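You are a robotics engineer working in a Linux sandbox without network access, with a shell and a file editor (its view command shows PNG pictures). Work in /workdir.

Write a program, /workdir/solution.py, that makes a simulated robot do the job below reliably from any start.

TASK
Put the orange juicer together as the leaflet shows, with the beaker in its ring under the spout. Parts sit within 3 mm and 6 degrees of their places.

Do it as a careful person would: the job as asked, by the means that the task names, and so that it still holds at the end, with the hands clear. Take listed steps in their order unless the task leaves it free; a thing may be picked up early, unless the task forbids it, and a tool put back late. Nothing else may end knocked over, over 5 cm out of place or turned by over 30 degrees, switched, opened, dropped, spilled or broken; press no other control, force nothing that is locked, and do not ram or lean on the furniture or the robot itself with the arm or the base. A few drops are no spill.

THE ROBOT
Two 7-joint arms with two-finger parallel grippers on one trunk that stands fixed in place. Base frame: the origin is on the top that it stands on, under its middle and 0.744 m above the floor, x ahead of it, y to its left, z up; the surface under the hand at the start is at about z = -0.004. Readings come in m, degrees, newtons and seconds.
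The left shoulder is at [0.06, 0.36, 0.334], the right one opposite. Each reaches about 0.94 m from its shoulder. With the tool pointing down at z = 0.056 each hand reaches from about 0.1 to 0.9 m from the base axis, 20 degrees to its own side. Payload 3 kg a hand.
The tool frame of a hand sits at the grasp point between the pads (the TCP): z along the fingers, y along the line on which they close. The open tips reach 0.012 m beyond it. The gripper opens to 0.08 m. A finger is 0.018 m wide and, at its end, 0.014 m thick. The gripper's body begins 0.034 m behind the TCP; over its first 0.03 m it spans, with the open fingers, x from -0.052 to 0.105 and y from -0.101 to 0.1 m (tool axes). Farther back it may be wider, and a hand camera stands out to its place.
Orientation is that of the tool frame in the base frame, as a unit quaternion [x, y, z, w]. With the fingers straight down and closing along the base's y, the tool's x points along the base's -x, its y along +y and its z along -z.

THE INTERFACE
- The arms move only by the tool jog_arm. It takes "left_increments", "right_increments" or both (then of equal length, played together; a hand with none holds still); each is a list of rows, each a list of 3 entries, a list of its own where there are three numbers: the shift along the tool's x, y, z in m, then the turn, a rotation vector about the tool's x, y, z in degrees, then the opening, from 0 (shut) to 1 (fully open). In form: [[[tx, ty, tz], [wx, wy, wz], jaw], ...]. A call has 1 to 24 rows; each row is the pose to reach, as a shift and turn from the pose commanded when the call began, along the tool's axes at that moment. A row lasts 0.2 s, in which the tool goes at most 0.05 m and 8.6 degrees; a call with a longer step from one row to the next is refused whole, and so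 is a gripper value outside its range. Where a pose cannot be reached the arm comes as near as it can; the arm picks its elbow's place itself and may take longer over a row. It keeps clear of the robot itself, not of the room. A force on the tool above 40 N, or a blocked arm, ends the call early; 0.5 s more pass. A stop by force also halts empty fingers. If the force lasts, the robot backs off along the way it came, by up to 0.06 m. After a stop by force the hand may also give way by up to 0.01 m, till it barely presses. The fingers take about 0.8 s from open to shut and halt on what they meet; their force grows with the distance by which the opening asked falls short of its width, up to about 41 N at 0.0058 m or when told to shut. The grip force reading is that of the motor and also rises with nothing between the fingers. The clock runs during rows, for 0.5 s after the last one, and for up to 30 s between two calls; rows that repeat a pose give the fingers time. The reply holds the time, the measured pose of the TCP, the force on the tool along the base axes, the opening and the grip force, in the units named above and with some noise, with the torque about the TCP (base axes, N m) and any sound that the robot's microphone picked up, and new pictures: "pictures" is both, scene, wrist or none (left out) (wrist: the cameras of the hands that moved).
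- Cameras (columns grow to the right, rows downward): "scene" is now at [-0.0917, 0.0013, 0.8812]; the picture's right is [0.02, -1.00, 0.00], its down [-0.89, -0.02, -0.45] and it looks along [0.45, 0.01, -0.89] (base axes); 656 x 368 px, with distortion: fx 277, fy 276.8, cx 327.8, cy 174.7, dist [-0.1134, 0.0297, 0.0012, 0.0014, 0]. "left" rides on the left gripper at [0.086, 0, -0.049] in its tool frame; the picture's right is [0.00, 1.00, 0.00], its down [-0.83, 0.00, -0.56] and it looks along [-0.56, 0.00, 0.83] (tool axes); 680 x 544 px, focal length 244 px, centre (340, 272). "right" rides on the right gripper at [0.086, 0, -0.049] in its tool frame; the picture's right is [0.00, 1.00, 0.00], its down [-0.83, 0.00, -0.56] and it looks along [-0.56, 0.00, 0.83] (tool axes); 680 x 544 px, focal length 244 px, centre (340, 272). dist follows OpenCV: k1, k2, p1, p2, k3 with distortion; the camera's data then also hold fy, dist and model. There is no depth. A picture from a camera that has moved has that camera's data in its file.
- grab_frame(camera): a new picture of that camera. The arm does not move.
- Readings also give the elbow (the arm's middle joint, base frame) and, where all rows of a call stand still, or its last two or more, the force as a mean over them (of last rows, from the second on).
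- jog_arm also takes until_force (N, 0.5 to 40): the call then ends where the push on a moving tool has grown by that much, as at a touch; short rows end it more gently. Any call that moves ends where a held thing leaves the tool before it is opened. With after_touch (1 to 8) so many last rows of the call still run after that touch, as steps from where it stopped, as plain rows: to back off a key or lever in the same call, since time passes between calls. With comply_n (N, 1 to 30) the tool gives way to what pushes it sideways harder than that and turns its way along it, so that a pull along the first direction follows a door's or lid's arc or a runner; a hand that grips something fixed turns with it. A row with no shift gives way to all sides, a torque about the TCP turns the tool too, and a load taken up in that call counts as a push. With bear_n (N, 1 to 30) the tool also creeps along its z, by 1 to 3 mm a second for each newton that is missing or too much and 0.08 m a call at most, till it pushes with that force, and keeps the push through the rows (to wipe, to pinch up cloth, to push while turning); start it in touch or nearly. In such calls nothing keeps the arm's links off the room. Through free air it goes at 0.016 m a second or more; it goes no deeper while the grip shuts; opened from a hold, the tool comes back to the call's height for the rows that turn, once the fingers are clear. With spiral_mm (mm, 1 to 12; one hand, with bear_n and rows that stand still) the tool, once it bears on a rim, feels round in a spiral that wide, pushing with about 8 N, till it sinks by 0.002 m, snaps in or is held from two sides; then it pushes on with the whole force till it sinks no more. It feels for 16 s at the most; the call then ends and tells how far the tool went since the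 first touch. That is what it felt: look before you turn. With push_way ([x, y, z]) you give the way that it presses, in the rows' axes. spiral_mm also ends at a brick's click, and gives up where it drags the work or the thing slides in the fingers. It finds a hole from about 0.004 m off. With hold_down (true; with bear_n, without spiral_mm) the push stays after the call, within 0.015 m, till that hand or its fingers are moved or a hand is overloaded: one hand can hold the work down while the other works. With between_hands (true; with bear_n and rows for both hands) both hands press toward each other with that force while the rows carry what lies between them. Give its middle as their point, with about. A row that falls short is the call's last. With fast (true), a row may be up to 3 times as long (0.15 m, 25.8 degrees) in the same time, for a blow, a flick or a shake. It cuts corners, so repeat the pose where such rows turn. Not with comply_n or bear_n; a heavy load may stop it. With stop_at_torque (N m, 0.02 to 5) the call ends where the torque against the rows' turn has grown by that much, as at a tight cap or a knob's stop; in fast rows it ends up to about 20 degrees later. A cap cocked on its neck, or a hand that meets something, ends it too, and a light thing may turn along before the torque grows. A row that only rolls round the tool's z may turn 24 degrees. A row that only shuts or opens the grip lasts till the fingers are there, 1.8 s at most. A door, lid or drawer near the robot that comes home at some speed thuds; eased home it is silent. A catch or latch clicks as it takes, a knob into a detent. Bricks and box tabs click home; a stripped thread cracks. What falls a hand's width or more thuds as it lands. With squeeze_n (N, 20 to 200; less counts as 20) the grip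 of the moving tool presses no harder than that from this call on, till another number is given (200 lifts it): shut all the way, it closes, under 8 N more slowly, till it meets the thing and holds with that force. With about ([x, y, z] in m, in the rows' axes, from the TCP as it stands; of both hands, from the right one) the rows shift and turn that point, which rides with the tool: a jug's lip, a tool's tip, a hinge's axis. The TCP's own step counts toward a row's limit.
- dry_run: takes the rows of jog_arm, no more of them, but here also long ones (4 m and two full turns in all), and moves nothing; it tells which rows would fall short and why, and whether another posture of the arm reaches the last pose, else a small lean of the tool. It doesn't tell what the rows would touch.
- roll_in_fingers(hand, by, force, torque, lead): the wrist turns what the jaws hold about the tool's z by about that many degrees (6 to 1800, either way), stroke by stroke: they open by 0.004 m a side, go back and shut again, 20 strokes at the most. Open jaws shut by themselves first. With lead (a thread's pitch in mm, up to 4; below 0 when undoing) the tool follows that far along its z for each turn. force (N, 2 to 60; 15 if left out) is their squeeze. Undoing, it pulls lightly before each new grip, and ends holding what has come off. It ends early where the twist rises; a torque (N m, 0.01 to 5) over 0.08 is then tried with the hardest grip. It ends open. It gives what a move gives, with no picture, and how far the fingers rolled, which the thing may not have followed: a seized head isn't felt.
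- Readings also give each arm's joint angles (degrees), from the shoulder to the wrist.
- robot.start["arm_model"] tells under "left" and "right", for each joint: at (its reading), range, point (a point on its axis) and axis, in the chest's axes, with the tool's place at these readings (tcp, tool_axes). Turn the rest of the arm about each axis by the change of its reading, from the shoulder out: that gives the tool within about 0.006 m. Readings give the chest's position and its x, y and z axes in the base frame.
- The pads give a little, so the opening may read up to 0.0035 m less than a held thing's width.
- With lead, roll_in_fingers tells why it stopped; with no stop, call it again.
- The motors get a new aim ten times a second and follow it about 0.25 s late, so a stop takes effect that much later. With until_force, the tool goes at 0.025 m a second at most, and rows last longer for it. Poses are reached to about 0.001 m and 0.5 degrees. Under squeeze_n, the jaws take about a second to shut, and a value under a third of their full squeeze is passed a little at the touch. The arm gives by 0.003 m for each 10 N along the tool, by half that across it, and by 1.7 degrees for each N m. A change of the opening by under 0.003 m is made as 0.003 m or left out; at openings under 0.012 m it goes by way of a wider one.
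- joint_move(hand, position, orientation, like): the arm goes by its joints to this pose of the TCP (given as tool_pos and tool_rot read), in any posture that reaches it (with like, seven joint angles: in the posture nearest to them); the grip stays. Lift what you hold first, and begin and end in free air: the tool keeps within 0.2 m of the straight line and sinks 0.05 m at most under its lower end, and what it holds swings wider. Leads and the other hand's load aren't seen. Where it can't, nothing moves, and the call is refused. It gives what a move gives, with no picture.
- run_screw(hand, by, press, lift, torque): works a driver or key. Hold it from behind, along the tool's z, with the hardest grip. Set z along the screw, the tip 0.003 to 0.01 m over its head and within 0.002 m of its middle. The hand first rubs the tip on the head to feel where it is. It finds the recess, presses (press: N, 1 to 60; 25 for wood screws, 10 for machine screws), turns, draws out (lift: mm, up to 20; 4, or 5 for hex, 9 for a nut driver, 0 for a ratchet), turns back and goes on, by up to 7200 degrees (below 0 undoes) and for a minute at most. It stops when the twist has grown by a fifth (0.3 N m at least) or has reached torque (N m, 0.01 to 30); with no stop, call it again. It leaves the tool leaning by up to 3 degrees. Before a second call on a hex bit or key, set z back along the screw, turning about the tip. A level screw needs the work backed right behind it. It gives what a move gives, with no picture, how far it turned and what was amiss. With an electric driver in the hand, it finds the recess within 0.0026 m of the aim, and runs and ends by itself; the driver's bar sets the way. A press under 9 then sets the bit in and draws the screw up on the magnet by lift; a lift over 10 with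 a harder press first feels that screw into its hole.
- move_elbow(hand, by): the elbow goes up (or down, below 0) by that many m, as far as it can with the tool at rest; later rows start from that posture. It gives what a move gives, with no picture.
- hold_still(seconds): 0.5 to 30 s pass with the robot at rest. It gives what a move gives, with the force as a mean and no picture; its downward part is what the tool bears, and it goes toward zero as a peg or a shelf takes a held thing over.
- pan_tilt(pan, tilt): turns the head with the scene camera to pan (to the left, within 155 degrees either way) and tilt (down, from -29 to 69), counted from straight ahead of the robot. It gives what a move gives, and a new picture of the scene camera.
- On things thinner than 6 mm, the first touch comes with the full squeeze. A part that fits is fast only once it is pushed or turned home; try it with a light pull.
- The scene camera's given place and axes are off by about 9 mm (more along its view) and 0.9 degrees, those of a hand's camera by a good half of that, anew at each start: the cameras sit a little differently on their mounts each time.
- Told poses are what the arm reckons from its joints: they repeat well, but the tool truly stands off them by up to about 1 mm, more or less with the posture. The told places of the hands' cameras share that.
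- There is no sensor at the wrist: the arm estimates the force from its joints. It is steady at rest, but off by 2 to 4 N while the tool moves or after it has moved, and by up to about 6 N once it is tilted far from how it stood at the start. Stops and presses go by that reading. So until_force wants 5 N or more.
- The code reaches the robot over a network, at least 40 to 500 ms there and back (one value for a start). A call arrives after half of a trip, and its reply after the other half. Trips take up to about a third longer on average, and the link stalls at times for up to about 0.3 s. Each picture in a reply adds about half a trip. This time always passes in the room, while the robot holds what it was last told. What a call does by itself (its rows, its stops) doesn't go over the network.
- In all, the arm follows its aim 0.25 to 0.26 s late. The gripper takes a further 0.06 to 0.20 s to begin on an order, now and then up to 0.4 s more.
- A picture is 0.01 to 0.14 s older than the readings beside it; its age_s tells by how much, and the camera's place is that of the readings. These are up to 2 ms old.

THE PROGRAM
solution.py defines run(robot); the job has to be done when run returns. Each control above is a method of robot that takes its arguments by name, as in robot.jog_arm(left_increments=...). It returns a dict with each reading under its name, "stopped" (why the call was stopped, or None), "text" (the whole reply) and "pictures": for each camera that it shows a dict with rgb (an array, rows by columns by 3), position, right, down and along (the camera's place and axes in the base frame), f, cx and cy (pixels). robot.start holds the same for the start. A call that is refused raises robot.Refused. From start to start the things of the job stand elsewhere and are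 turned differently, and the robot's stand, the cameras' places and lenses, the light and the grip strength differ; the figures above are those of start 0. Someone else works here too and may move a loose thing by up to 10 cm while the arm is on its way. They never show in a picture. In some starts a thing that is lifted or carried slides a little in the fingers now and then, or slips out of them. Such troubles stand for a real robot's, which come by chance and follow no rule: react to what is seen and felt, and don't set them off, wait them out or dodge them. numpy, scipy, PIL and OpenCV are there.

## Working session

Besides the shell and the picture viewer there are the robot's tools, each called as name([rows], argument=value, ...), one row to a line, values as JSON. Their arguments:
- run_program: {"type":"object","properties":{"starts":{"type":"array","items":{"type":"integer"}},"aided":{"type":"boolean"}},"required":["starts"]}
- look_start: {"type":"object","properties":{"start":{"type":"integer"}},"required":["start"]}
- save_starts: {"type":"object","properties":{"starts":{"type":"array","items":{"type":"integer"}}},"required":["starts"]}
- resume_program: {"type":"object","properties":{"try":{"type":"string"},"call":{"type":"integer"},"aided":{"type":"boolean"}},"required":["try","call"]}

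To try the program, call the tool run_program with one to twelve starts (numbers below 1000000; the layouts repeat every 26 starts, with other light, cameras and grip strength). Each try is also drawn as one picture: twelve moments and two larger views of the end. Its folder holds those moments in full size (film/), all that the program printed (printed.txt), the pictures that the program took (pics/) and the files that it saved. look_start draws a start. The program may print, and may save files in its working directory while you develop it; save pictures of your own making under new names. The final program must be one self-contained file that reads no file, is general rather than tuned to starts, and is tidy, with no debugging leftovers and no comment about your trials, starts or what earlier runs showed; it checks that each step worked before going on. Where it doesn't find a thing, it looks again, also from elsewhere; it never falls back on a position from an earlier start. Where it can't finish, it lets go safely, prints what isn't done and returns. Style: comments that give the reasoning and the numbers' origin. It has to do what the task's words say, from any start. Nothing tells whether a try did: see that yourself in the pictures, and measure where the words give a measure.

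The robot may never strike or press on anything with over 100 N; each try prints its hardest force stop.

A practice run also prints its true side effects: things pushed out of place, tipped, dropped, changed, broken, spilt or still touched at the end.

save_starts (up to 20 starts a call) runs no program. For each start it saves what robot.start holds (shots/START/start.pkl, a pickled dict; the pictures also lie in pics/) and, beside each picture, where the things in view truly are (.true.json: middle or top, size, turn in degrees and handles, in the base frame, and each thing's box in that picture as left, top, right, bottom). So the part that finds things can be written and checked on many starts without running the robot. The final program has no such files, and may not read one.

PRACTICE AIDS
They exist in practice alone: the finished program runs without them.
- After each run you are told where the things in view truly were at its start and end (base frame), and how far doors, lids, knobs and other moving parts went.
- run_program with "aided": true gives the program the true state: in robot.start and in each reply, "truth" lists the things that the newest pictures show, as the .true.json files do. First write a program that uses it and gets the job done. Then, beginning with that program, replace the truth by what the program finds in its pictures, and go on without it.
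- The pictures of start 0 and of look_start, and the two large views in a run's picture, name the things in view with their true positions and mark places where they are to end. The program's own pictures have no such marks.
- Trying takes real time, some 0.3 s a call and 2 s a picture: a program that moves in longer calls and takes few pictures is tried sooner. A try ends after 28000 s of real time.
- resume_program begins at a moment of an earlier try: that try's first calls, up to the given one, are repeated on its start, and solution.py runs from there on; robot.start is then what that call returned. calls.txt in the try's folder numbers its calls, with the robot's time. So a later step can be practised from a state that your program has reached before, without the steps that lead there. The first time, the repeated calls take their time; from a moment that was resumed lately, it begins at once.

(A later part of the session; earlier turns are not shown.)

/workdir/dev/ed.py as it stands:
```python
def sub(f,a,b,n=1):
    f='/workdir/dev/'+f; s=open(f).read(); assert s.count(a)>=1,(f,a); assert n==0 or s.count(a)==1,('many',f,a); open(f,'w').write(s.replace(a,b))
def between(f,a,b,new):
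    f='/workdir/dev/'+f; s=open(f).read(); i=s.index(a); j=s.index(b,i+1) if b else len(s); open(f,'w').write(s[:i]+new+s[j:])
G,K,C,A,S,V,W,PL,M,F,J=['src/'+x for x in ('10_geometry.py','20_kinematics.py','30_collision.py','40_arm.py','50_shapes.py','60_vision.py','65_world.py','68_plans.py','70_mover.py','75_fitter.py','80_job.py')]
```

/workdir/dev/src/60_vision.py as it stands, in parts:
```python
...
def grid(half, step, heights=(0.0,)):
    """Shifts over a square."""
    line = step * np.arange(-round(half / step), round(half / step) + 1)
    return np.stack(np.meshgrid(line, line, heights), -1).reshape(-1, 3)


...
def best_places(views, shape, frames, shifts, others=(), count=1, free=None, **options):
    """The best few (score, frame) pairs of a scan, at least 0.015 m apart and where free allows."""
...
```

```bash
cd /workdir/dev; cat src/20_kinematics.py src/30_collision.py src/40_arm.py
```

```text
# ---------------------------------------------------------------------------
# Arm kinematics. Link lengths, signs and ranges are those of the robot's
# arm_model with all joints turned to zero.
# ---------------------------------------------------------------------------
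SIDES = ("left", "right")
SHOULDER = {"left": np.array([0.06, 0.36, 0.334]), "right": np.array([0.06, -0.36, 0.334])}
JOINT_SIGNS = {"left": np.array([-1.0, 1, -1, 1, -1, 1, -1]), "right": np.ones(7)}
JOINT_RANGE = np.array([[-164.0, 164], [-99, 99], [-164, 164], [6, 170],
                        [-164, 164], [-33, 179], [-209, 119]])  # the elbow folds shut at 170
SHOULDER_TO_ELBOW = np.array([0.0825, 0, 0.316])
ELBOW_TO_WRIST = np.array([-0.0825, 0, 0.384])
WRIST_TO_TCP = np.array([-0.088, 0, 0.207])
LAST_JOINT_SAMPLES = np.arange(-205.0, 116.0, 5.0)


def link_frames(side, joints):
    """(origin, axes) of shoulder, upper arm, forearm, wrist and tool, for postures (..., 7)."""
    q = np.asarray(joints, float) * JOINT_SIGNS[side]
    leaning = rot(Z, q[..., 0]) @ rot(Y, q[..., 1])
    upper = leaning @ rot(Z, q[..., 2])
    elbow = SHOULDER[side] + upper @ SHOULDER_TO_ELBOW
    bent = upper @ rot(Y, q[..., 3])
    wrist = elbow + bent @ ELBOW_TO_WRIST
    forearm = bent @ rot(Z, q[..., 4])
    last = forearm @ rot(Y, q[..., 5])
    tool = wrist + last @ WRIST_TO_TCP, last @ rot(Z, q[..., 6])
    return (SHOULDER[side], leaning), (elbow, upper), (wrist, forearm), (wrist, last), tool


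def tool_pose(side, joints):
    return pose(*link_frames(side, joints)[-1])


def postures(side, tool):
    """All postures that reach a tool pose, in closed form; NaN where there is none.

    The last joint's angle is the free parameter. It fixes the wrist's place, whose distance
    from the shoulder gives the elbow's bend. Wrist and shoulder each have two solutions.
    """
    signs = JOINT_SIGNS[side]
    q7 = LAST_JOINT_SAMPLES * signs[6]
    last = tool[:3, :3] @ rot(Z, -q7)
    reach = SHOULDER[side] - tool[:3, 3] + last @ WRIST_TO_TCP
    a, b = np.linalg.norm(SHOULDER_TO_ELBOW), np.linalg.norm(ELBOW_TO_WRIST)
    straight = np.arcsin(SHOULDER_TO_ELBOW[0] / a) - np.arcsin(ELBOW_TO_WRIST[0] / b)
    found = []
    with np.errstate(invalid="ignore"):
        q4 = np.degrees(straight + np.arccos(((reach ** 2).sum(1) - a * a - b * b) / (2 * a * b)))
        in_forearm = -(rot(Y, -q4) @ SHOULDER_TO_ELBOW + ELBOW_TO_WRIST)
        in_last = np.einsum("nji,nj->ni", last, reach)
        spread = np.arccos(in_forearm[:, Z] / np.hypot(in_last[:, X], in_last[:, Z]))
        for wrist_way in (1, -1):
            q6 = np.degrees(np.arctan2(-in_last[:, X], in_last[:, Z]) + wrist_way * spread)
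            turned = np.einsum("nij,nj->ni", rot(Y, q6), in_last)
            q5 = np.degrees(np.arctan2(0, in_forearm[:, X]) - np.arctan2(turned[:, Y], turned[:, X]))
            upper = last @ rot(Y, -q6) @ rot(Z, -q5) @ rot(Y, -q4)
            for way in (1, -1):
                q1 = np.degrees(np.arctan2(way * upper[:, 1, 2], way * upper[:, 0, 2]))
                q2 = way * np.degrees(np.arccos(np.clip(upper[:, 2, 2], -1, 1)))
                q3 = np.degrees(np.arctan2(way * upper[:, 2, 1], -way * upper[:, 2, 0]))
                found.append(np.stack([q1, q2, q3, q4, q5, q6, q7], 1) * signs)
    middle = JOINT_RANGE.mean(1)
    return wrapped(np.concatenate(found) - middle) + middle


def joint_room(joints):
    """Degrees left to the nearest joint limit; negative beyond it or without a solution."""
    room = np.minimum(joints - JOINT_RANGE[:, 0], JOINT_RANGE[:, 1] - joints).min(-1)
    return np.nan_to_num(room, nan=-1.0)


def reaching(side, tool, room=2.0):
    joints = postures(side, tool)
    return joints[joint_room(joints) > room]


def awkwardness(side, joints):
    """Low for a posture with the elbow up, an untwisted arm and room in every joint."""
    elbow_height = link_frames(side, joints)[1][0][..., Z]
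    twist = np.abs(joints[..., [0, 2, 4]]) @ [0.004, 0.008, 0.006]
    return (twist + 8 * np.maximum(0.58 - elbow_height, 0) + 0.04 * np.maximum(5 - joints[..., 5], 0)
            + 0.15 * np.maximum(14 - joint_room(joints), 0))


def follow(side, joints, tools):
    """Postures (len(tools), n, 7) that the least joint motion passes on a way through tool poses.

    This is close to what the arm does by itself in a jog; like the arm, it spares a joint
    that nears its limit. A posture that loses the way turns to NaN.
    """
    nudges = np.vstack([np.zeros(7), 0.01 * np.eye(7)])
    passed = []
    for tool in tools:
        for _ in range(5):
            tcp, axes = link_frames(side, joints[:, None] + nudges)[-1]
            turn = np.cross(axes, tool[:3, :3], axisa=-2, axisb=-2).sum(-2) / 2
            miss = np.concatenate([tool[:3, 3] - tcp, 0.3 * turn], -1)
            slope = (miss[:, :1] - miss[:, 1:]) / 0.01
            ease = np.ones(joints.shape + (1,))
            for _ in range(2):
                damped = np.swapaxes(slope, 1, 2) @ (ease * slope) + 1e-9 * np.eye(6)
                step = (ease * slope @ np.linalg.solve(damped, miss[:, 0, :, None]))[..., 0]
                room = np.where(step > 0, JOINT_RANGE[:, 1] - joints, joints - JOINT_RANGE[:, 0])
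                ease = np.clip((room - 4) / 10, 0.1, 1)[..., None] ** 2
            joints = joints + step / np.maximum(np.abs(step).max(1, keepdims=True) / 12, 1)
        passed.append(np.where(np.linalg.norm(miss[:, :1], axis=2) < 0.001, joints, np.nan))
    return np.array(passed)


# ---------------------------------------------------------------------------
# Clearances. The moving arm is a set of balls, whatever stands still a set of prisms.
# The robot's sizes come from its data sheet and from calibrated pictures of it.
# ---------------------------------------------------------------------------
def prism(frame, half_x, half_y, radius, bottom, top, wall=np.inf, padding=0.0):
    """A rectangle with a border of radius around it, drawn out along the frame's z; a tube, if it has a wall."""
    return frame @ pose((0, 0, (bottom + top) / 2)), (half_x, half_y, (top - bottom) / 2, radius, wall, padding)


def rod(start, end, radius):
    start, end = np.asarray(start, float), np.asarray(end, float)
    axes = Rotation.align_vectors([end - start], [UP])[0].as_matrix()
    return prism(pose(start, axes), 0, 0, radius, 0, np.linalg.norm(end - start))


def gaps(prisms, points):
    """Signed distances (..., prisms) from points (..., 3) to the prisms."""
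    frames, sizes = (np.array(column, np.float32) for column in zip(*prisms))
    flat = points.reshape(-1, 3).astype(np.float32)
    over = [np.abs(flat @ frames[:, :3, k].T - (frames[:, :3, k] * frames[:, :3, 3]).sum(1)) - sizes[:, k]
            for k in (X, Y, Z)]
    aside = np.sqrt(np.maximum(over[X], 0) ** 2 + np.maximum(over[Y], 0) ** 2) - sizes[:, 3]
    aside = np.maximum(aside, -aside - sizes[:, 4])
    outside = np.sqrt(np.maximum(aside, 0) ** 2 + np.maximum(over[Z], 0) ** 2)
    inside = np.minimum(np.maximum(aside, over[Z]), 0)
    return (outside + inside - sizes[:, 5]).reshape(points.shape[:-1] + (-1,))


def balls(xs, ys, zs, radius):
    return np.array([(x, y, z, radius) for x in xs for y in ys for z in zs], float)


LINK_BALLS = [  # in the order of link_frames
    np.vstack([balls([0], [-0.08, -0.03, 0.03, 0.08], [0], 0.058), balls([0], [-0.035], [-0.06], 0.06),
               balls([0], [0.035], [0.06], 0.06), balls([0], [0], [0.12, 0.17], 0.06)]),
    np.vstack([balls([-0.0825], [0], [-0.1], 0.06), balls([-0.045], [0.025], [-0.045], 0.058),
               balls([0], [-0.06, 0, 0.06], [0], 0.056)]),
    np.vstack([balls([0], [0], [-0.33, -0.28, -0.22], 0.06), balls([0], [0.045], [-0.175], 0.046),
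               balls([0], [0.085], [-0.125, -0.07], 0.036), balls([0], [-0.005, 0.04, 0.082], [0], 0.052)]),
    balls([-0.088], [0], [-0.04, 0.015, 0.07], 0.05),
    np.vstack([balls([-0.02, 0.02], [0], [-0.125], 0.027), balls([0], [-0.066, 0.066], [-0.128], 0.025)])]
LINK_RADII = np.vstack(LINK_BALLS)[:, 3]
SHOULDER_BALLS = slice(0, 8)
BEYOND_ELBOW_BALLS = slice(16, None)
HAND_BALLS = np.vstack([
    balls([-0.015, 0.015], np.linspace(-0.096, 0.096, 9), [-0.041], 0.007),  # underside of the body
    balls([0], np.linspace(-0.074, 0.074, 5), [-0.077], 0.03),
    balls([-0.047], [-0.011, 0.011], [-0.05, -0.075], 0.008),  # the box on its back
    balls([0.092], [-0.008, 0.008], [-0.056], 0.015),  # the camera
    balls([0.045, 0.07], [0], [-0.075], 0.012)])  # its stalk
TRUNK = [rod((-0.007, 0, 0.1), (-0.19, 0, 0.95), 0.025),  # the head's pole
         prism(upright(-0.015, 0, 0), 0.075, 0.025, 0.01, 0, 0.107),  # its clamp
         prism(upright(0, 0, 0), 0, 0, 0.055, 0, 0.06)]
TRUNK += [prism(upright(x - back, y, 0), *sizes) for x, y, _ in SHOULDER.values() for back, *sizes in (
    (0, 0, 0, 0.07, 0, 0.3),  # an arm's column
    (0.04, 0.04, 0, 0.1, 0, 0.15),  # its foot, with the 0.02 m that the robot keeps from it
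    (0.065, 0.06, 0.07, 0.04, 0, 0.03))]  # the plate under that


def hand_balls(opening, load=None):
    """Balls round hand, fingers and what they hold, in the tool frame."""
    pad = opening / 2 + 0.007
    fingers = [balls([-0.003, 0.003], [-pad, pad], [0.005, -0.006], 0.007),
               balls([0], [-pad - 0.008, pad + 0.008], [-0.022], 0.011)]
    return np.vstack([HAND_BALLS] + fingers + ([] if load is None else [load]))


def ball_centres(origin, axes, cover):
    return origin[..., None, :] + cover[:, :3] @ np.swapaxes(axes, -1, -2)


def ball_clearance(prisms, origin, axes, cover):
    """Clearances (..., prisms) of a set of balls from each prism."""
    return (gaps(prisms, ball_centres(origin, axes, cover)) - cover[:, 3:]).min(-2)


def link_centres(side, joints):
    return np.concatenate([ball_centres(*frame, cover)
                           for frame, cover in zip(link_frames(side, joints), LINK_BALLS)], -2)


def arm_clearance(side, joints, prisms, hand):
    """Clearance of the links from the prisms, and of links and hand from their own shoulder."""
    centres = link_centres(side, joints)
    from_prisms = gaps(prisms, centres[:, SHOULDER_BALLS.stop:]).min(2) - LINK_RADII[SHOULDER_BALLS.stop:]
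    far = np.hstack([centres[:, BEYOND_ELBOW_BALLS], ball_centres(*link_frames(side, joints)[-1], hand)])
    radii = np.concatenate([LINK_RADII[BEYOND_ELBOW_BALLS], hand[:, 3]])[:, None] + LINK_RADII[SHOULDER_BALLS]
    from_shoulder = np.linalg.norm(far[:, :, None] - centres[:, None, SHOULDER_BALLS], axis=3) - radii
    return np.minimum(from_prisms.min(1), from_shoulder.min((1, 2)))


def arm_prisms(side, joints):
    """An arm that stands still, as an obstacle for the other, with 0.015 m to spare."""
    links = [prism(pose(centre), 0, 0, 0, 0, 0, padding=radius + 0.015)
             for centre, radius in zip(link_centres(side, joints), LINK_RADII)]
    return links + [prism(tool_pose(side, joints) @ pose((0.026, 0, 0)), 0.08, 0.1, 0, -0.11, 0.012, padding=0.015)]


class Router:
    """Finds straight joint moves that lead from one posture to another through free air.

    The arm keeps a margin from everything, and the hand stays above a floor height. An end
    that breaks these rules may be left or reached on a slope that leads out of the breach.
    """
    MARGIN = 0.03
    WEIGHTS = np.array([1, 1.5, 1, 1, 0.7, 0.7, 0.4])  # how far each joint swings the arm

    def __init__(self, side, start, goal, prisms, hand, floor, max_tilt, rng):
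        self.side, self.prisms, self.hand, self.floor, self.rng = side, prisms, hand, floor, rng
        self.ends = np.array([start, goal])
        self.end_places, self.end_gaps, self.end_lows, end_tilts = self.measure(self.ends)
        self.max_tilt = max(max_tilt, end_tilts.max() + 10)
        self.room = min(joint_room(self.ends).min() - 0.1, 7)

    def measure(self, joints):
        tcp, axes = link_frames(self.side, joints)[-1]
        centres = ball_centres(tcp, axes, self.hand)
        gap = np.minimum((gaps(self.prisms, centres).min(-1) - self.hand[:, 3]).min(-1),
                         arm_clearance(self.side, joints, self.prisms, self.hand))
        lowest = (centres[..., Z] - self.hand[:, 3]).min(-1)
        return tcp, gap, lowest, np.degrees(np.arccos(np.clip(-axes[:, 2, 2], -1, 1)))

    def allowed(self, joints):
        tcp, gap, lowest, tilt = self.measure(joints)
        away = np.linalg.norm(tcp[:, None] - self.end_places, axis=2)
        # Past these angles the elbow swings out behind, and the hand folds back on the forearm.
        return ((gap >= np.minimum((self.end_gaps - 0.002 + 0.15 * away).min(1), self.MARGIN))
                & (lowest >= np.minimum((self.end_lows - 0.015 + 0.3 * away).min(1), self.floor))
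                & (tilt <= self.max_tilt) & (joint_room(joints) >= self.room)
                & (joints[:, 1] > min(-45, self.ends[:, 1].min() - 5)) & (joints[:, 5] < 125))

    def line(self, a, b):
        return np.linspace(a, b, 3 + int(self.length(a, b) / 2.5))

    def length(self, a, b):
        return np.linalg.norm((a - b) * self.WEIGHTS, axis=-1)

    def clear(self, a, b):
        return self.allowed(self.line(a, b)).all()

    def grow(self, tree, target, reach):
        """Extend a tree of ways toward a posture; returns the new way, or None if it is stuck."""
        way = tree[self.length(np.array([way[-1] for way in tree]), target).argmin()]
        share = min(reach / (self.length(way[-1], target) + 1e-9), 1)
        line = self.line(way[-1], way[-1] + share * (target - way[-1]))
        free = np.cumprod(self.allowed(line)).sum()
        if free < min(len(line), 6):
            return None
        tree.append(way + [line[-1 if free == len(line) else free - 3]])
        return tree[-1]

    def search(self):
        """RRT-connect: trees from both ends grow toward random postures and toward each other."""
        start, goal = self.ends
        trees = [[start]], [[goal]]
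        for turn in range(1200):
            own = turn % 2
            if turn < 8:
                above = reaching(self.side, raised(tool_pose(self.side, self.ends[own]), 0.05 * (1 + turn // 2)))
                target = above[self.length(above, self.ends[own]).argmin()] if len(above) else self.ends[own]
            else:
                target = (start + self.rng.uniform(-0.1, 1.1, 7) * (goal - start)
                          + self.rng.normal(size=7) * 25 * self.rng.uniform(0.3, 1.5 + turn / 400)
                          + self.rng.uniform() * np.array([0, -25, 0, -25, 0, 30, 0]))
            way = self.grow(trees[own], target, 70)
            back = way and self.grow(trees[1 - own], way[-1], np.inf)
            if back and self.length(back[-1], way[-1]) < 1e-6:
                return (way + back[-2::-1])[::1 - 2 * own]
        return None

    def tighten(self, way):
        """Drop the corners that can be cut, and pull the others in."""
        for _ in range(12):
            k = 1
            while k < len(way) - 1:
                if self.clear(way[k - 1], way[k + 1]):
                    del way[k]
                    continue
                aim = way[k - 1] + self.rng.uniform() * (way[k + 1] - way[k - 1])
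                moved = way[k] + self.rng.uniform(0, 0.8, 7) * (aim - way[k])
                if self.clear(way[k - 1], moved) and self.clear(moved, way[k + 1]):
                    way[k] = moved
                k += 1
        return way

    def split(self, a, b):
        """joint_move refuses to sink 0.05 m or stray 0.2 m from the straight line; stay well within."""
        tcp = link_frames(self.side, self.line(a, b))[-1][0]
        stray = np.linalg.norm(tcp - np.linspace(tcp[0], tcp[-1], len(tcp)), axis=1).max()
        if stray < 0.12 and tcp[:, Z].min() > min(tcp[0, Z], tcp[-1, Z]) - 0.03:
            return [b]
        return self.split(a, (a + b) / 2) + self.split((a + b) / 2, b)

    def route(self):
        """The postures to hop to, or None."""
        way = list(self.ends) if self.clear(*self.ends) else self.search()
        if way is None:
            return None
        way = self.tighten(way)
        return [hop for a, b in zip(way, way[1:]) for hop in self.split(a, b)]


@dataclass
class Approach:
    """A jog that is clear from its first tool pose to its last, and the posture to begin it in."""
    tools: list
    joints: np.ndarray
    cost: float


def in_steps(tools, step):
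    """Tool poses at most a step apart along straight moves between the given ones."""
    fine = [tools[0]]
    for a, b in zip(tools, tools[1:]):
        count = 1 + int(np.linalg.norm(b[:3, 3] - a[:3, 3]) / step)
        fine += [pose(a[:3, 3] + (b - a)[:3, 3] * (k + 1) / count, b[:3, :3]) for k in range(count)]
    return fine


def crowding(gap):
    """The cost of a clearance: none from 0.025 m on, and steep below 0.008 m."""
    return 30 * np.maximum(0.025 - gap, 0) + 300 * np.maximum(0.008 - gap, 0)


def find_approaches(side, ways, prisms, hand, now, count=1):
    """The best few of the offered ways, each a (tool poses, cost) pair, that an arm can go."""
    offers = []
    for tools, cost in ways:
        fine = np.array(in_steps(tools, 0.02))
        gap = ball_clearance(prisms, fine[:, :3, 3], fine[:, :3, :3], hand).min(0)
        joints = reaching(side, tools[-1]) if gap.min() > 0.002 else []
        if len(joints):
            costs = (cost + crowding(gap).sum() + awkwardness(side, joints)
                     + 0.001 * np.abs(joints - now).sum(1))
            order = np.argsort(costs)
            tried = np.concatenate([order[:4], order[4::max(len(order) // 8, 1)]])
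            offers.append((costs.min(), fine, tools, joints[tried], costs[tried]))
    found = []
    for least, fine, tools, joints, costs in sorted(offers, key=lambda offer: offer[0]):
        if len(found) >= count and found[count - 1].cost < least:
            break
        passed = follow(side, joints, fine[::-1])
        gap = arm_clearance(side, passed.reshape(-1, 7), prisms, hand).reshape(len(fine), -1).min(0)
        room = joint_room(passed).min(0)
        costs = costs + 0.15 * np.maximum(12 - room, 0) + crowding(gap - 0.006)
        costs[~((room > 1.5) & (gap > 0.006))] = np.inf
        if np.isfinite(costs.min()):
            found.append(Approach(tools, passed[-1, costs.argmin()], costs.min()))
            found.sort(key=lambda approach: approach.cost)
    return found[:count]


# ---------------------------------------------------------------------------
# The robot's controls
# ---------------------------------------------------------------------------
FULL_OPENING = 0.08


class Link:
    """Makes the calls and keeps the newest of every reading."""

    def __init__(self, robot):
        self.robot = robot
        self.readings = dict(robot.start)

    def call(self, control, **arguments):
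        reply = getattr(self.robot, control)(**arguments)
        self.readings.update(reply)
        return reply


class Arm:
    def __init__(self, link, side):
        self.link, self.side = link, side
        self.mount = np.eye(4)  # how its camera sits off the place that the robot tells
        self.part = self.grip = None  # what it holds, and the tool's pose in that part's frame
        self.jaw = min(self.width / FULL_OPENING, 1.0)

    def reading(self, name):
        return np.array(self.link.readings[f"{self.side}_{name}"], float)

    @property
    def joints(self):
        return self.reading("joint angles")

    @property
    def tool(self):
        return pose(self.reading("tool_pos"), Rotation.from_quat(self.reading("tool_rot")).as_matrix())

    @property
    def width(self):
        return float(self.reading("grip_width"))

    @property
    def held(self):
        """The frame of the part in the hand."""
        return self.tool @ inverse(self.grip)

    def rows(self, targets, step):
        """Rows through the target poses; 8 degrees keeps within a row's limit."""
        here = inverse(self.tool)
        rows, before = [], np.zeros(6)
        for target in targets:
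            move = here @ target
            after = np.concatenate([move[:3, 3], Rotation.from_matrix(move[:3, :3]).as_rotvec(degrees=True)])
            count = 1 + int(max(np.linalg.norm((after - before)[:3]) / step,
                                np.linalg.norm((after - before)[3:]) / 8))
            rows += [[row[:3].tolist(), row[3:].tolist(), self.jaw]
                     for row in np.linspace(before, after, count + 1)[1:]]
            before = after
        return rows

    def call(self, control, **arguments):
        """Make a call, and check that what the hand holds is still there."""
        reply = self.link.call(control, **arguments)
        if "left the tool" in (reply.get("stopped") or ""):  # the jaws take a moment to show whether it is gone
            self.link.call("hold_still", seconds=1.5)
            reply = {**reply, "stopped": None}
        if self.part and self.width < 0.4 * self.part.width:
            slip, self.part = Slip(self.part.name, self.held), None
            raise slip
        return reply

    def jog(self, rows, **options):
        return self.call("jog_arm", **{f"{self.side}_increments": rows}, **options)["stopped"]

    def stay(self, rows, **options):
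        return self.jog([[[0, 0, 0], [0, 0, 0], self.jaw]] * rows, **options)

    def is_at(self, tool, within=0.003):
        """Whether the tool has this pose; a degree counts as a millimetre."""
        miss = twist_between(self.tool, tool)
        return max(np.linalg.norm(miss[:3]), 0.001 * np.degrees(np.linalg.norm(miss[3:]))) < within

    def slide(self, target, step=0.02, **options):
        """Go straight to a pose and settle there; returns why the call was stopped, if it was."""
        for _ in range(3):
            rows = self.rows([target], step)
            stopped = self.jog((rows + rows[-1:])[:24], **options)
            if stopped or self.is_at(target):
                break
        return stopped

    def can_slide(self, targets):
        reply = self.link.call("dry_run", **{f"{self.side}_increments": self.rows(targets, 0.03)[:24]})
        return "fall short" not in reply["text"]

    def set_jaws(self, opening, **options):
        self.jaw = float(np.clip(opening / FULL_OPENING, 0, 1))
        self.stay(2, **options)

    def hop(self, joints):
        """One joint move; False if the robot refuses it."""
        tool = tool_pose(self.side, joints)
        try:
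            stopped = self.call("joint_move", hand=self.side, position=tool[:3, 3].tolist(), like=joints.tolist(),
                                orientation=Rotation.from_matrix(tool[:3, :3]).as_quat().tolist())["stopped"]
        except self.link.robot.Refused:
            return False
        if stopped:
            raise Trouble(f"the {self.side} arm was stopped: {stopped}")
        return True
```

```bash
cd /workdir/dev; cat src/50_shapes.py src/55_parts.py tail.py; cat f6.py cl.py
```

```text
# ---------------------------------------------------------------------------
# Shapes: what a camera can see of a thing, as short pieces of edge between two faces
# ---------------------------------------------------------------------------
MM = 0.001
EDGE = np.dtype([("point", float, 3), ("along", float, 3), ("faces", float, (2, 3)),
                 ("crease", float), ("clear", bool), ("round", bool)])


@dataclass
class Shape:
    """Edge pieces, and the solids that hide what is behind them.

    A piece shows where one of its faces turns away from the camera, and with the weight
    of its crease where both are seen. The pieces marked round look the same at any yaw.
    """
    edges: np.ndarray
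    profiles: list = field(default_factory=list)  # solids of revolution: (frame, rows of radius and z)
    hulls: list = field(default_factory=list)  # convex solids: the planes of their faces
    corners: list = field(default_factory=list)  # points round each solid of either kind

    def __add__(self, other):
        return Shape(np.concatenate([self.edges, other.edges]),
                     self.profiles + other.profiles, self.hulls + other.hulls, self.corners + other.corners)

    def only(self, chosen):
        return Shape(self.edges[chosen], self.profiles, self.hulls, self.corners)

    def at(self, frame):
        """The same shape, set at a frame."""
        edges, axes = self.edges.copy(), frame[:3, :3]
        edges["point"] = placed(frame, edges["point"])
        edges["along"], edges["faces"] = edges["along"] @ axes.T, edges["faces"] @ axes.T
        edges["round"] &= np.hypot(*frame[:2, 3]) < 0.005 and tilt_of(frame) < 5
        return Shape(edges, [(frame @ own, profile) for own, profile in self.profiles],
                     [planes @ inverse(frame) for planes in self.hulls], [placed(frame, points) for points in self.corners])

    def hides(self, points, eye):
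        """Which points a solid hides from the eye; both are in the shape's frame."""
        hidden = np.zeros(len(points), bool)
        with np.errstate(invalid="ignore", divide="ignore"):
            for planes in self.hulls:
                hidden |= crosses_hull(planes, points, eye - points)
            for frame, profile in self.profiles:
                hidden |= crosses_lathe(profile, placed(inverse(frame), points), (eye - points) @ frame[:3, :3])
        return hidden


def crosses_hull(planes, points, sights):
    closing = sights @ planes[:, :3].T
    crossing = -(points @ planes[:, :3].T + planes[:, 3]) / closing
    return np.where(closing < 0, crossing, 0).max(1, initial=0) < np.where(closing >= 0, crossing, 1).min(1, initial=1)


def crosses_lathe(profile, points, sights):
    """Each stretch of the profile sweeps a cone; solve for the share of it where a line of sight hits."""
    (radius, z), (widening, rise) = profile[:-1].T, np.diff(profile, axis=0).T
    start, rate = (z - points[:, 2:]) / sights[:, 2:], rise / sights[:, 2:]
    pp, ps, ss = ((u[:, :2] * v[:, :2]).sum(1, keepdims=True)
                  for u, v in ((points, points), (points, sights), (sights, sights)))
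    a = ss * rate ** 2 - widening ** 2
    b = rate * (ps + start * ss) - radius * widening
    c = pp + 2 * start * ps + start ** 2 * ss - radius ** 2
    share = (np.sqrt(b * b - a * c) * [[[1]], [[-1]]] - b) / a
    return ((np.abs(share - 0.5) <= 0.5) & (np.abs(start + share * rate - 0.5) < 0.5)).any((0, 2))


def pieces(starts, ends, faces=0.0, creases=1.0, step=5.3):
    """Straight edges in pieces no longer than the step. Without faces they show from every side."""
    whole = np.zeros(starts.shape[:-1], EDGE)
    whole["point"], whole["along"], whole["faces"], whole["crease"] = starts, ends - starts, faces, creases
    counts = (np.linalg.norm(ends - starts, axis=-1).ravel() / step).astype(int) + 1
    edges = np.repeat(whole.ravel(), counts)
    edges["along"] *= MM / np.repeat(counts, counts)[:, None]
    edges["point"] = MM * edges["point"] + np.concatenate([np.arange(n) + 0.5 for n in counts])[:, None] * edges["along"]
    edges["clear"] = not np.any(faces)
    return edges


def loft(loops, creases, corner, step=8.0):
    """Edges of the skin over loops of points (loops, corners, 3) that run counterclockwise."""
    onward = np.roll(loops, -1, 1)
    normals = unit(np.cross(onward[1:] - loops[:-1], loops[1:] - onward[:-1]))
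    return np.concatenate([
        pieces(loops[1:-1], onward[1:-1], np.stack([normals[:-1], normals[1:]], 2), np.array(creases)[1:-1, None], step),
        pieces(loops[:-1], loops[1:], np.stack([np.roll(normals, 1, 1), normals], 2),
               corner * (np.abs(normals[..., Z]) < 0.5))])


def polygon(sides, first=0.0):
    return rot(Z, first + np.arange(sides) * 360 / sides)[:, :2, X]


def lathe(profile, clear=False):
    """A solid of revolution. The profile's rows (radius, z, crease) run outward, up and inward."""
    profile = np.array(profile, float)
    ring = polygon(60 if profile[:, 0].max() > 45 else 36 if profile[:, 0].max() > 18 else 24)
    ring = ring * 2 / (1 + np.cos(np.pi / len(ring)))  # corners and sides straddle the true circle
    loops = np.array([np.c_[radius * ring, np.full(len(ring), z)] for radius, z, _ in profile])
    edges = loft(loops, profile[:, 2], 0)
    edges["clear"], edges["round"] = clear, True
    if clear:
        return Shape(edges)
    return Shape(edges, profiles=[(np.eye(4), MM * profile[:, :2])], corners=[MM * loops[:, ::2].reshape(-1, 3)])


def block(outline, bottom, top, crease=0.6, corner=0.4):
    """An upright prism on a convex, counterclockwise outline."""
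    outline = np.array(outline, float)
    middle = 0 * outline + outline.mean(0)
    loops = np.array([np.c_[loop, np.full(len(outline), z)]
                      for loop, z in ((middle, bottom), (outline, bottom), (outline, top), (middle, top))])
    return Shape(loft(loops, (0, 0, crease, 0), corner)) + solid(loops[1:3].reshape(-1, 3))


def solid(corners):
    """The convex hull of some corners, which only hides things."""
    corners = MM * np.array(corners, float)
    return Shape(np.zeros(0, EDGE), hulls=[np.unique(ConvexHull(corners).equations.round(9), axis=0)], corners=[corners])


def rectangle(x0, x1, y0, y1):
    return [(x0, y0), (x1, y0), (x1, y1), (x0, y1)]


def hexagon(across_flats):
    return polygon(6, 30) * across_flats / np.sqrt(3)


def hex_bar(profile):
    """A convex hexagonal bar; the profile's rows are (width across the flats, z, crease)."""
    loops = np.array([np.c_[hexagon(width), np.full(6, z)] for width, z, _ in profile])
    return Shape(loft(loops, np.array(profile)[:, 2], 0.5, step=2.5)) + solid(loops.reshape(-1, 3))


def mirrored(half):
    """A counterclockwise outline from its half at positive x."""
    return half + [(-x, y) for x, y in half[::-1]]


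def lines(*ends, step=5.3):
    return Shape(pieces(*np.array(ends, float).swapaxes(0, 1), step=step))


def loop(outline, z):
    corners = [(x, y, z) for x, y in outline]
    return lines(*zip(corners, corners[1:] + corners[:1]))


# Sizes in mm, fitted to calibrated pictures. Each part stands on z = 0, round its own axis;
# the base's ring and fork and the bowl's spout lie toward -y.
RING = pose((0, -109 * MM, 0))
BOARD = pose((0, -0.0963, 0.005), rot(X, -30))
SHAPES = {
    "base": (lathe([(65, 10.3, 0), (64.1, 10.3, 0.5), (58.4, 91.6, 0), (57.9, 91.6, 0.6), (57.9, 99.4, 0.6), (55, 100.5, 0),
                    (0, 100.5, 0)])
             + lathe([(15, 100.5, 0), (13.7, 100.5, 0.4), (13.7, 116, 0.5), (0, 116, 0)])
             + loop(hexagon(11.9), 116.1)
             + lathe([(32, 10.3, 0), (31.1, 10.3, 1), (31.1, 15.4, 0.2), (27.2, 15.4, 0.2), (27.2, 10.3, 1), (0, 10.3, 0)]).at(RING)
             + block(mirrored([(22.1, -145.7), (35.3, -139.7), (44, -128.4), (65.8, -40.1),
                               (65.8, 40.9), (56.5, 57.3), (40.5, 65.9)]), 2.5, 10.3, 0.4, 0)
             + solid([(x, y, z) for x in (-17, 17) for y in (-78, -58) for z in (90, 104)])),
    "beaker": lathe([(0, 0, 0), (26, 0.8, 0.6), (29.1, 75, 1), (26.1, 75, 1), (23.2, 4.1, 1), (0, 4.1, 0)], clear=True),
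    "spindle": hex_bar([(0, 0, 0), (10.6, 0, 1), (12, 2.5, 0.2), (12, 67.5, 0.2), (10.6, 70, 1), (0, 70, 0)]),
    "holder": block(rectangle(-29.9, 29.9, -29.9, 29.9), 0, 23.4),
    "bowl": (lathe([(0, 0, 0), (54.3, 0, 0), (67.9, 9.6, 0), (68.1, 44.8, 1), (64.9, 44.8, 1), (64.8, 11.1, 0.5),
                    (58.1, 3.7, 0.5), (18, 3.7, 0), (18, 21.2, 0.6), (15.5, 21.2, 0.8), (15.5, 0, 0)])
             + block(rectangle(-9.4, -6.8, -99, -57), 0, 11.1, 1, 0) + block(rectangle(6.8, 9.4, -99, -57), 0, 11.1, 1, 0)
             + solid([(x, y, z) for x in (-8, 8) for y in (-99, -57) for z in (0, 3.5)])),
    "strainer": lathe([(0, 0, 0), (63, 0.9, 0), (62.9, 11.2, 0.6), (60, 11.2, 0.6), (60, 4.3, 0.3), (15.9, 4.3, 0.3),
                       (15.9, 15.5, 0.6), (7.4, 15.5, 0.8), (7.4, 0, 0)]),
    "lemon cone": lathe([(0, 0, 0), (27, 0, 0), (27, 2.9, 0.4), (21, 2.9, 0.3), (20.8, 12, 0), (18.4, 22, 0),
                         (13.3, 32, 0), (6.3, 40, 0), (0, 42.8, 0)]),
    "orange cone": lathe([(0, 40, 0), (19, 19, 0), (21.5, 0, 0.8), (28.8, 0, 0.4), (28.9, 12, 0), (25.7, 25, 0),
                          (19.8, 38, 0), (8.5, 50, 0), (0, 54, 0)]),
    "cover": (lathe([(0, 0, 0), (63.2, 0, 0.3), (63.2, 8.5, 0.6), (68.7, 8.5, 1), (62.8, 11.8, 0), (55.8, 48.4, 0),
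                     (39.9, 65.2, 0.3), (0, 65.2, 0)], clear=True)
              + lathe([(0, 66.3, 0), (8.9, 66.3, 0), (8.9, 73.6, 0), (12.6, 73.6, 0), (12.8, 75, 0), (12.8, 86.6, 0), (11.9, 88, 0.3), (0, 88, 0)])),
    # The leaflet's board leans back by 30 degrees; its border and the lines between its panels show.
    "leaflet": (lines(*[((u, 0, 0), (u, 0, 300)) for u in (-210, 210)], *[((-210, 0, v), (210, 0, v)) for v in (0, 300)],
                      *[((u, 0, 8), (u, 0, 269)) for u in (-201, -121, -41, 41, 121, 201)], step=10)
                + solid([(u, depth, v) for u in (-208, 208) for depth in (1, 4) for v in (2, 298)])).at(BOARD),
}
# The borders of a finger's rubber tip, and the whole finger as a solid; y points away from the pad.
FINGER = (lines(((8.7, 2, 9.8), (8.7, 7, 9.8)), ((8.7, 9.4, 7), (8.7, 9.5, -5)),
                ((7, 7.7, -6), (-7, 7.7, -6)), ((-8.7, 1.5, -5.3), (-8.7, 5.5, -5.3)), step=1.3)
          + solid([(x, y, z) for x in (-8.3, 8.3) for y in (-1, 14) for z in (-5, 8.5)])
          + solid([(x, y, z) for x in (-9, 9) for y, z in ((10.5, -7), (15, -7), (14, -40), (29, -40))]))




# ---- development only
import pickle,time,traceback
np.set_printoptions(precision=1,suppress=True,linewidth=200)
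NAMES={'juicer base':'base','juice beaker':'beaker','drive spindle':'spindle','spindle holder':'holder','juicer bowl':'bowl','pulp strainer':'strainer','lemon cone':'lemon cone','orange cone':'orange cone','dust cover':'cover','leaflet':'leaflet'}
LOG=[]; TR={}; OUT=[]
def P(*a): OUT.append(f'[{len(LOG)-1}] '+' '.join(f'{x:.2f}' if isinstance(x,(float,np.floating)) else str(x) for x in a)); ECHO and print(OUT[-1],flush=True)
ECHO=False
def tfr(n):
    t=TR[n]; return upright(*t['centre'][:2],t['foot_top_z'][0],t['yaw'])@pose((0,{'base':0.04,'bowl':0.0155}.get(n,0),0))
def err(n,f):
    if n not in TR: return f'{f[:3,3]*1000} yaw {yaw_of(f):.1f} tilt {tilt_of(f):.1f}'
    return f"err {(f-tfr(n))[:3,3]*1000}"+(f" yaw {wrapped(yaw_of(f)-TR[n]['yaw'],PERIODS[n]):.1f}" if n in PERIODS else '')+(f" tilt {tilt_of(f):.1f}/{TR[n]['tilt']}" if tilt_of(f)>0.2 or TR[n]['tilt'] else '')
def note(c,a,r):
    LOG.append((c,a,r if isinstance(r,str) else {**r,'pictures':{k:{q:v for q,v in p.items() if q!='rgb'} for k,p in (r.get('pictures') or {}).items()}}))
    if isinstance(r,str): return P('REFUSED',c,r[:150])
    for t in r.get('truth',[]) if c in('grab_frame','start') else []:
        if t['name'] in NAMES: TR[NAMES[t['name']]]=t
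    if r.get('stopped') and 'as much as' not in r['stopped']: P('STOPPED',c,r['stopped'][:200])
    if 'spiral_mm' in a: P('spiral',[l[:160] for l in r['text'].split('\n') if not l.startswith(('left','right','chest','head','time','truth'))])
def wrap(cls,name,after,before=None):
    f=getattr(cls,name)
    def g(*a,**k):
        b=before(*a,**k) if before else None; r=f(*a,**k); after and after(r,b,*a,**k); return r
    setattr(cls,name,g)
_call=Link.call
def call(s,c,**a):
    try: r=_call(s,c,**a)
    except s.robot.Refused as e: note(c,a,str(e)); raise
    note(c,a,r); return r
Link.call=call
SC=[]
wrap(World,'refine',lambda r,b,*a,**k:SC.append(round(float(r[0]),2)))
def fol(r,b,w,n,v,*a,**k):
    d=apart(b,w.frame(n))*1000
    if n in CUR or d>5 or not r: P('   follow',n,len(v),r,SC[:],f'moved {d:.1f}',err(n,w.frame(n)))
CUR=['base','']
wrap(World,'follow',fol,lambda w,n,*a,**k:(SC.clear(),w.frame(n))[1])
wrap(World,'discover',lambda r,b,w,v:P('discover',len(v),w.table*1000,*[f'\n      {n} {err(n,w.frame(n))}' for n in w.bodies],[mm6(twist_between(np.eye(4),x.mount)) for x in dict.fromkeys(q.arm for q in v)]))
def mm6(t): return np.r_[t[:3]*1000,np.degrees(t[3:])]
wrap(Mover,'measure_grip',lambda r,b,a,v:P('   grip',*[x[0] for x in r or []],'change',mm6(twist_between(np.eye(4),inverse(a.grip)@b)),'w',a.width*1000,err(a.part.name,a.held)),lambda a,v:a.grip)
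wrap(Job,'plan',lambda r,b,j,p,*a:(CUR.__setitem__(1,p.name),P('PLAN',p.name,r.cost,r.arm and (r.arm.side,round(np.degrees(np.arcsin(r.grip[2,0]))),r.direct),'cpu',round(time.process_time()-b),'t',j.link.readings['time'])),lambda *a:time.process_time())
wrap(Fitter,'lower',lambda r,b,a,d:a.part and a.part is not BASE and P('   lower',(a.held-a.world.seat(a.part))[:3,3]*1000,'F',a.reading('force')))
wrap(Mover,'travel',lambda r,b,a,g:(not r or len(LOG)-b>3) and P('   travel',a.side,r,len(LOG)-b,g.round()),lambda *a:len(LOG))
wrap(Arm,'can_slide',lambda r,b,a,t:r or P('   CANNOT SLIDE',a.link.readings['text'][:300]))
_run=run; _print=print
def print(*a,**k):
    _print(*a,**k)
    if not k: OUT.append(f'[{len(LOG)-1}] >>> '+' '.join(map(str,a)))
def run(robot):
    note('start',{},robot.start)
    try: _run(robot)
    except Exception: print(traceback.format_exc()[-1200:])
    finally:
        P('END cpu',time.process_time()); pickle.dump(LOG,open('log.pkl','wb')); open('dev.txt','w').write('\n'.join(OUT)+'\n')
from cl import *
found={}; last=None; out={}
for fn in CASES:
    tag=fn[19:-4]
    if int(tag[:2])%2!=int(sys.argv[1]): continue
    if tag[:2]!=last: found={}; last=tag[:2]
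    c,W,V=load(fn,found); n=c['name']; t=c['truth'][n]; near=np.array(c['drop'][:2]); t0=time.process_time()
    s,f=W.hunt(n,V,grid(.2,.1)[:,:2]+near,near); R=W.found
    e=lambda f:np.linalg.norm(placed(middle(n,f),(0,-0.0155*(n=='bowl'),0))-t['centre'])*1000
    ok=lambda f:e(f)<6 and min(abs(tilt_of(f)-t['tilt']),abs(180-tilt_of(f)-t['tilt'])+999*(n!='spindle'))<10
    good=[r for r in R if ok(r[1])]; bad=[r for r in R if not ok(r[1])]
    g=max(good,key=lambda r:r[0],default=None); b=max(bad,key=lambda r:r[0],default=None)
    if g: found[n]=g[1]; out[tag]=g[1]
    d=lambda g:g and f'{g[0]:.2f} e{e(g[1]):.0f} t{tilt_of(g[1]):.0f}'
    print('ok ' if ok(f) else 'BAD',tag,t['tilt'],f'{s:.2f}',len(good),d(g),'|',d(b),round(time.process_time()-t0),flush=True)
pickle.dump(out,open(f'found{sys.argv[1]}.pkl','wb'))
import glob,pickle,time,sys
from vlib import *
exec(compile(''.join(open(f).read() for f in sorted(glob.glob('/workdir/dev/src/[78]*.py'))),'src2','exec'))
CASES=sorted(glob.glob('/workdir/dev/cases/*.pkl'))
def load(fn,found={}):
    c=pickle.load(open(fn,'rb')); arm=FakeArm(c['es'][0]['cam']); arm.mount=c['mount']
    V=[mkview({**e,'rgb':cv2.imdecode(e['png'],1)},arm) for e in c['es']]
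    W=World(); T=c['truth']; W.table=T['base']['foot_top_z'][0]
    for n,t in T.items():
        if n==c['name'] or t['centre'][2]<-0.1: continue
        if t['tilt']<2: W.bodies[n]=Body(SHAPES[n],tframe(t))
        elif n in found: W.bodies[n]=Body(SHAPES[n],found[n])
    if 'holder' in W.bodies: W.bodies['holder'].frame[2,3]=W.table
    W.installed=[n for n,p in PARTS.items() if n in W.bodies and np.linalg.norm((W.frame('base')@p.seat-W.frame(n))[:3,3])<0.004]
    W.wall=c['wall'] if c['wall'] is not None else upright(W.frame('leaflet')[0,3]+0.11,0,0)
    return c,W,V
```

```bash
cd /workdir/dev; export OMP_NUM_THREADS=1; PYTHONPATH=. python3 -c "
from ed import *
sub(W,'''            shifts = grid(0.072, 1.5 * step, np.arange(-0.027, 0.03, 1.5 * step))
            places += best_places(plain, shape, frames, shifts, blur=625 * step, **options)''','''            shifts = grid(0.072, step + 0.002, np.arange(-0.027, 0.03, step + 0.002))
            places += best_places(plain, shape, frames, shifts, blur=500 * step + 0.5, **options)''')
"; (timeout 550 python3 f6.py 0 > /tmp/f60.txt 2>&1 &  timeout 550 python3 f6.py 1 > /tmp/f61.txt 2>&1; wait); cat /tmp/f60.txt /tmp/f61.txt
```

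```text
BAD 66_118_spi 0 0.56 4 0.21 e2 t3 | 0.23 e236 t83 15
ok  66_332_ora 119 0.83 1 0.43 e2 t119 | 0.18 e8 t98 14
ok  68_276_ora 119 0.83 1 0.45 e1 t119 | 0.19 e10 t29 14
ok  70_293_ora 119 0.82 2 0.46 e2 t120 | 0.29 e18 t92 14
ok  72_067_bea 88 0.50 1 0.29 e1 t87 | 0.15 e79 t80 19
ok  80_060_bea 0 0.77 3 0.59 e1 t0 | 0.21 e285 t113 19
BAD 80_092_spi 0 0.49 1 0.16 e2 t4 | 0.22 e243 t110 15
ok  80_125_bow 14 0.82 6 0.60 e1 t14 | None 7
ok  80_163_str 0 0.67 6 0.42 e2 t0 | 0.27 e12 t12 5
ok  80_216_ora 0 0.79 6 0.42 e1 t0 | 0.25 e242 t114 14
ok  82_174_str 0 0.73 8 0.47 e1 t0 | 0.06 e225 t25 5
BAD 82_252_lem 50 0.40 0 None | 0.17 e21 t111 13
ok  82_286_ora 125 0.90 1 0.48 e1 t126 | 0.22 e14 t92 13
BAD 82_318_cov 18 0.41 0 None | 0.13 e13 t4 4
ok  84_101_spi 90 0.74 3 0.35 e1 t87 | 0.28 e252 t69 14
ok  84_144_bow 0 0.91 12 0.70 e1 t0 | None 8
ok  84_177_str 0 0.79 8 0.46 e1 t0 | 0.11 e241 t15 5
ok  84_213_lem 0 0.68 7 0.60 e0 t0 | 0.41 e6 t3 14
ok  84_247_ora 0 0.74 6 0.44 e1 t0 | 0.16 e26 t140 14
ok  88_063_bea 88 0.55 1 0.29 e1 t87 | 0.16 e66 t93 18
BAD 88_104_spi 0 0.45 0 None | 0.20 e292 t87 15
ok  88_142_bow 30 0.75 2 0.46 e1 t30 | 0.17 e6 t14 7
ok  88_195_str 0 0.60 2 0.32 e2 t0 | 0.21 e138 t23 4
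ok  88_236_lem 113 0.77 1 0.48 e1 t114 | 0.14 e21 t115 14
ok  88_268_ora 20 0.90 1 0.39 e3 t10 | 0.36 e5 t3 14
ok  65_060_bea 88 0.52 2 0.34 e1 t87 | 0.15 e20 t87 19
ok  67_475_cov 0 0.59 12 0.46 e0 t0 | None 5
BAD 81_059_bea 88 0.28 0 None | 0.13 e930 t84 19
ok  81_114_bow 19 0.83 3 0.56 e0 t19 | 0.10 e103 t31 7
BAD 81_146_str 5 0.65 1 0.37 e2 t5 | 0.39 e6 t0 4
ok  81_199_ora 20 0.86 2 0.48 e1 t16 | 0.42 e4 t8 14
ok  83_063_bea 0 0.61 8 0.49 e1 t0 | 0.27 e74 t175 19
BAD 83_100_spi 0 0.43 6 0.23 e1 t0 | 0.24 e303 t101 16
BAD 83_138_bow 65 0.13 0 None | 0.06 e121 t0 7
ok  83_181_str 10 0.64 3 0.42 e2 t13 | 0.05 e219 t22 4
ok  83_221_lem 15 0.82 3 0.49 e1 t15 | 0.19 e275 t98 14
ok  83_260_ora 0 0.80 4 0.49 e1 t0 | 0.19 e27 t140 14
ok  85_210_lem 21 0.69 2 0.42 e2 t18 | 0.28 e9 t15 13
ok  85_249_ora 0 0.87 4 0.53 e1 t0 | 0.28 e213 t115 14
BAD 85_285_cov 142 0.30 0 None | 0.11 e314 t27 5
ok  87_060_bea 0 0.77 4 0.49 e0 t0 | 0.32 e164 t95 18
ok  87_095_spi 90 0.70 2 0.39 e1 t87 | 0.29 e18 t72 14
ok  87_129_bow 0 0.82 11 0.69 e1 t0 | 0.32 e11 t13 8
ok  87_178_str 6 0.72 3 0.43 e1 t5 | 0.41 e6 t0 5
ok  87_214_lem 0 0.86 3 0.59 e1 t1 | 0.29 e26 t140 13
ok  87_251_ora 0 0.89 3 0.47 e1 t1 | 0.24 e32 t145 13
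```

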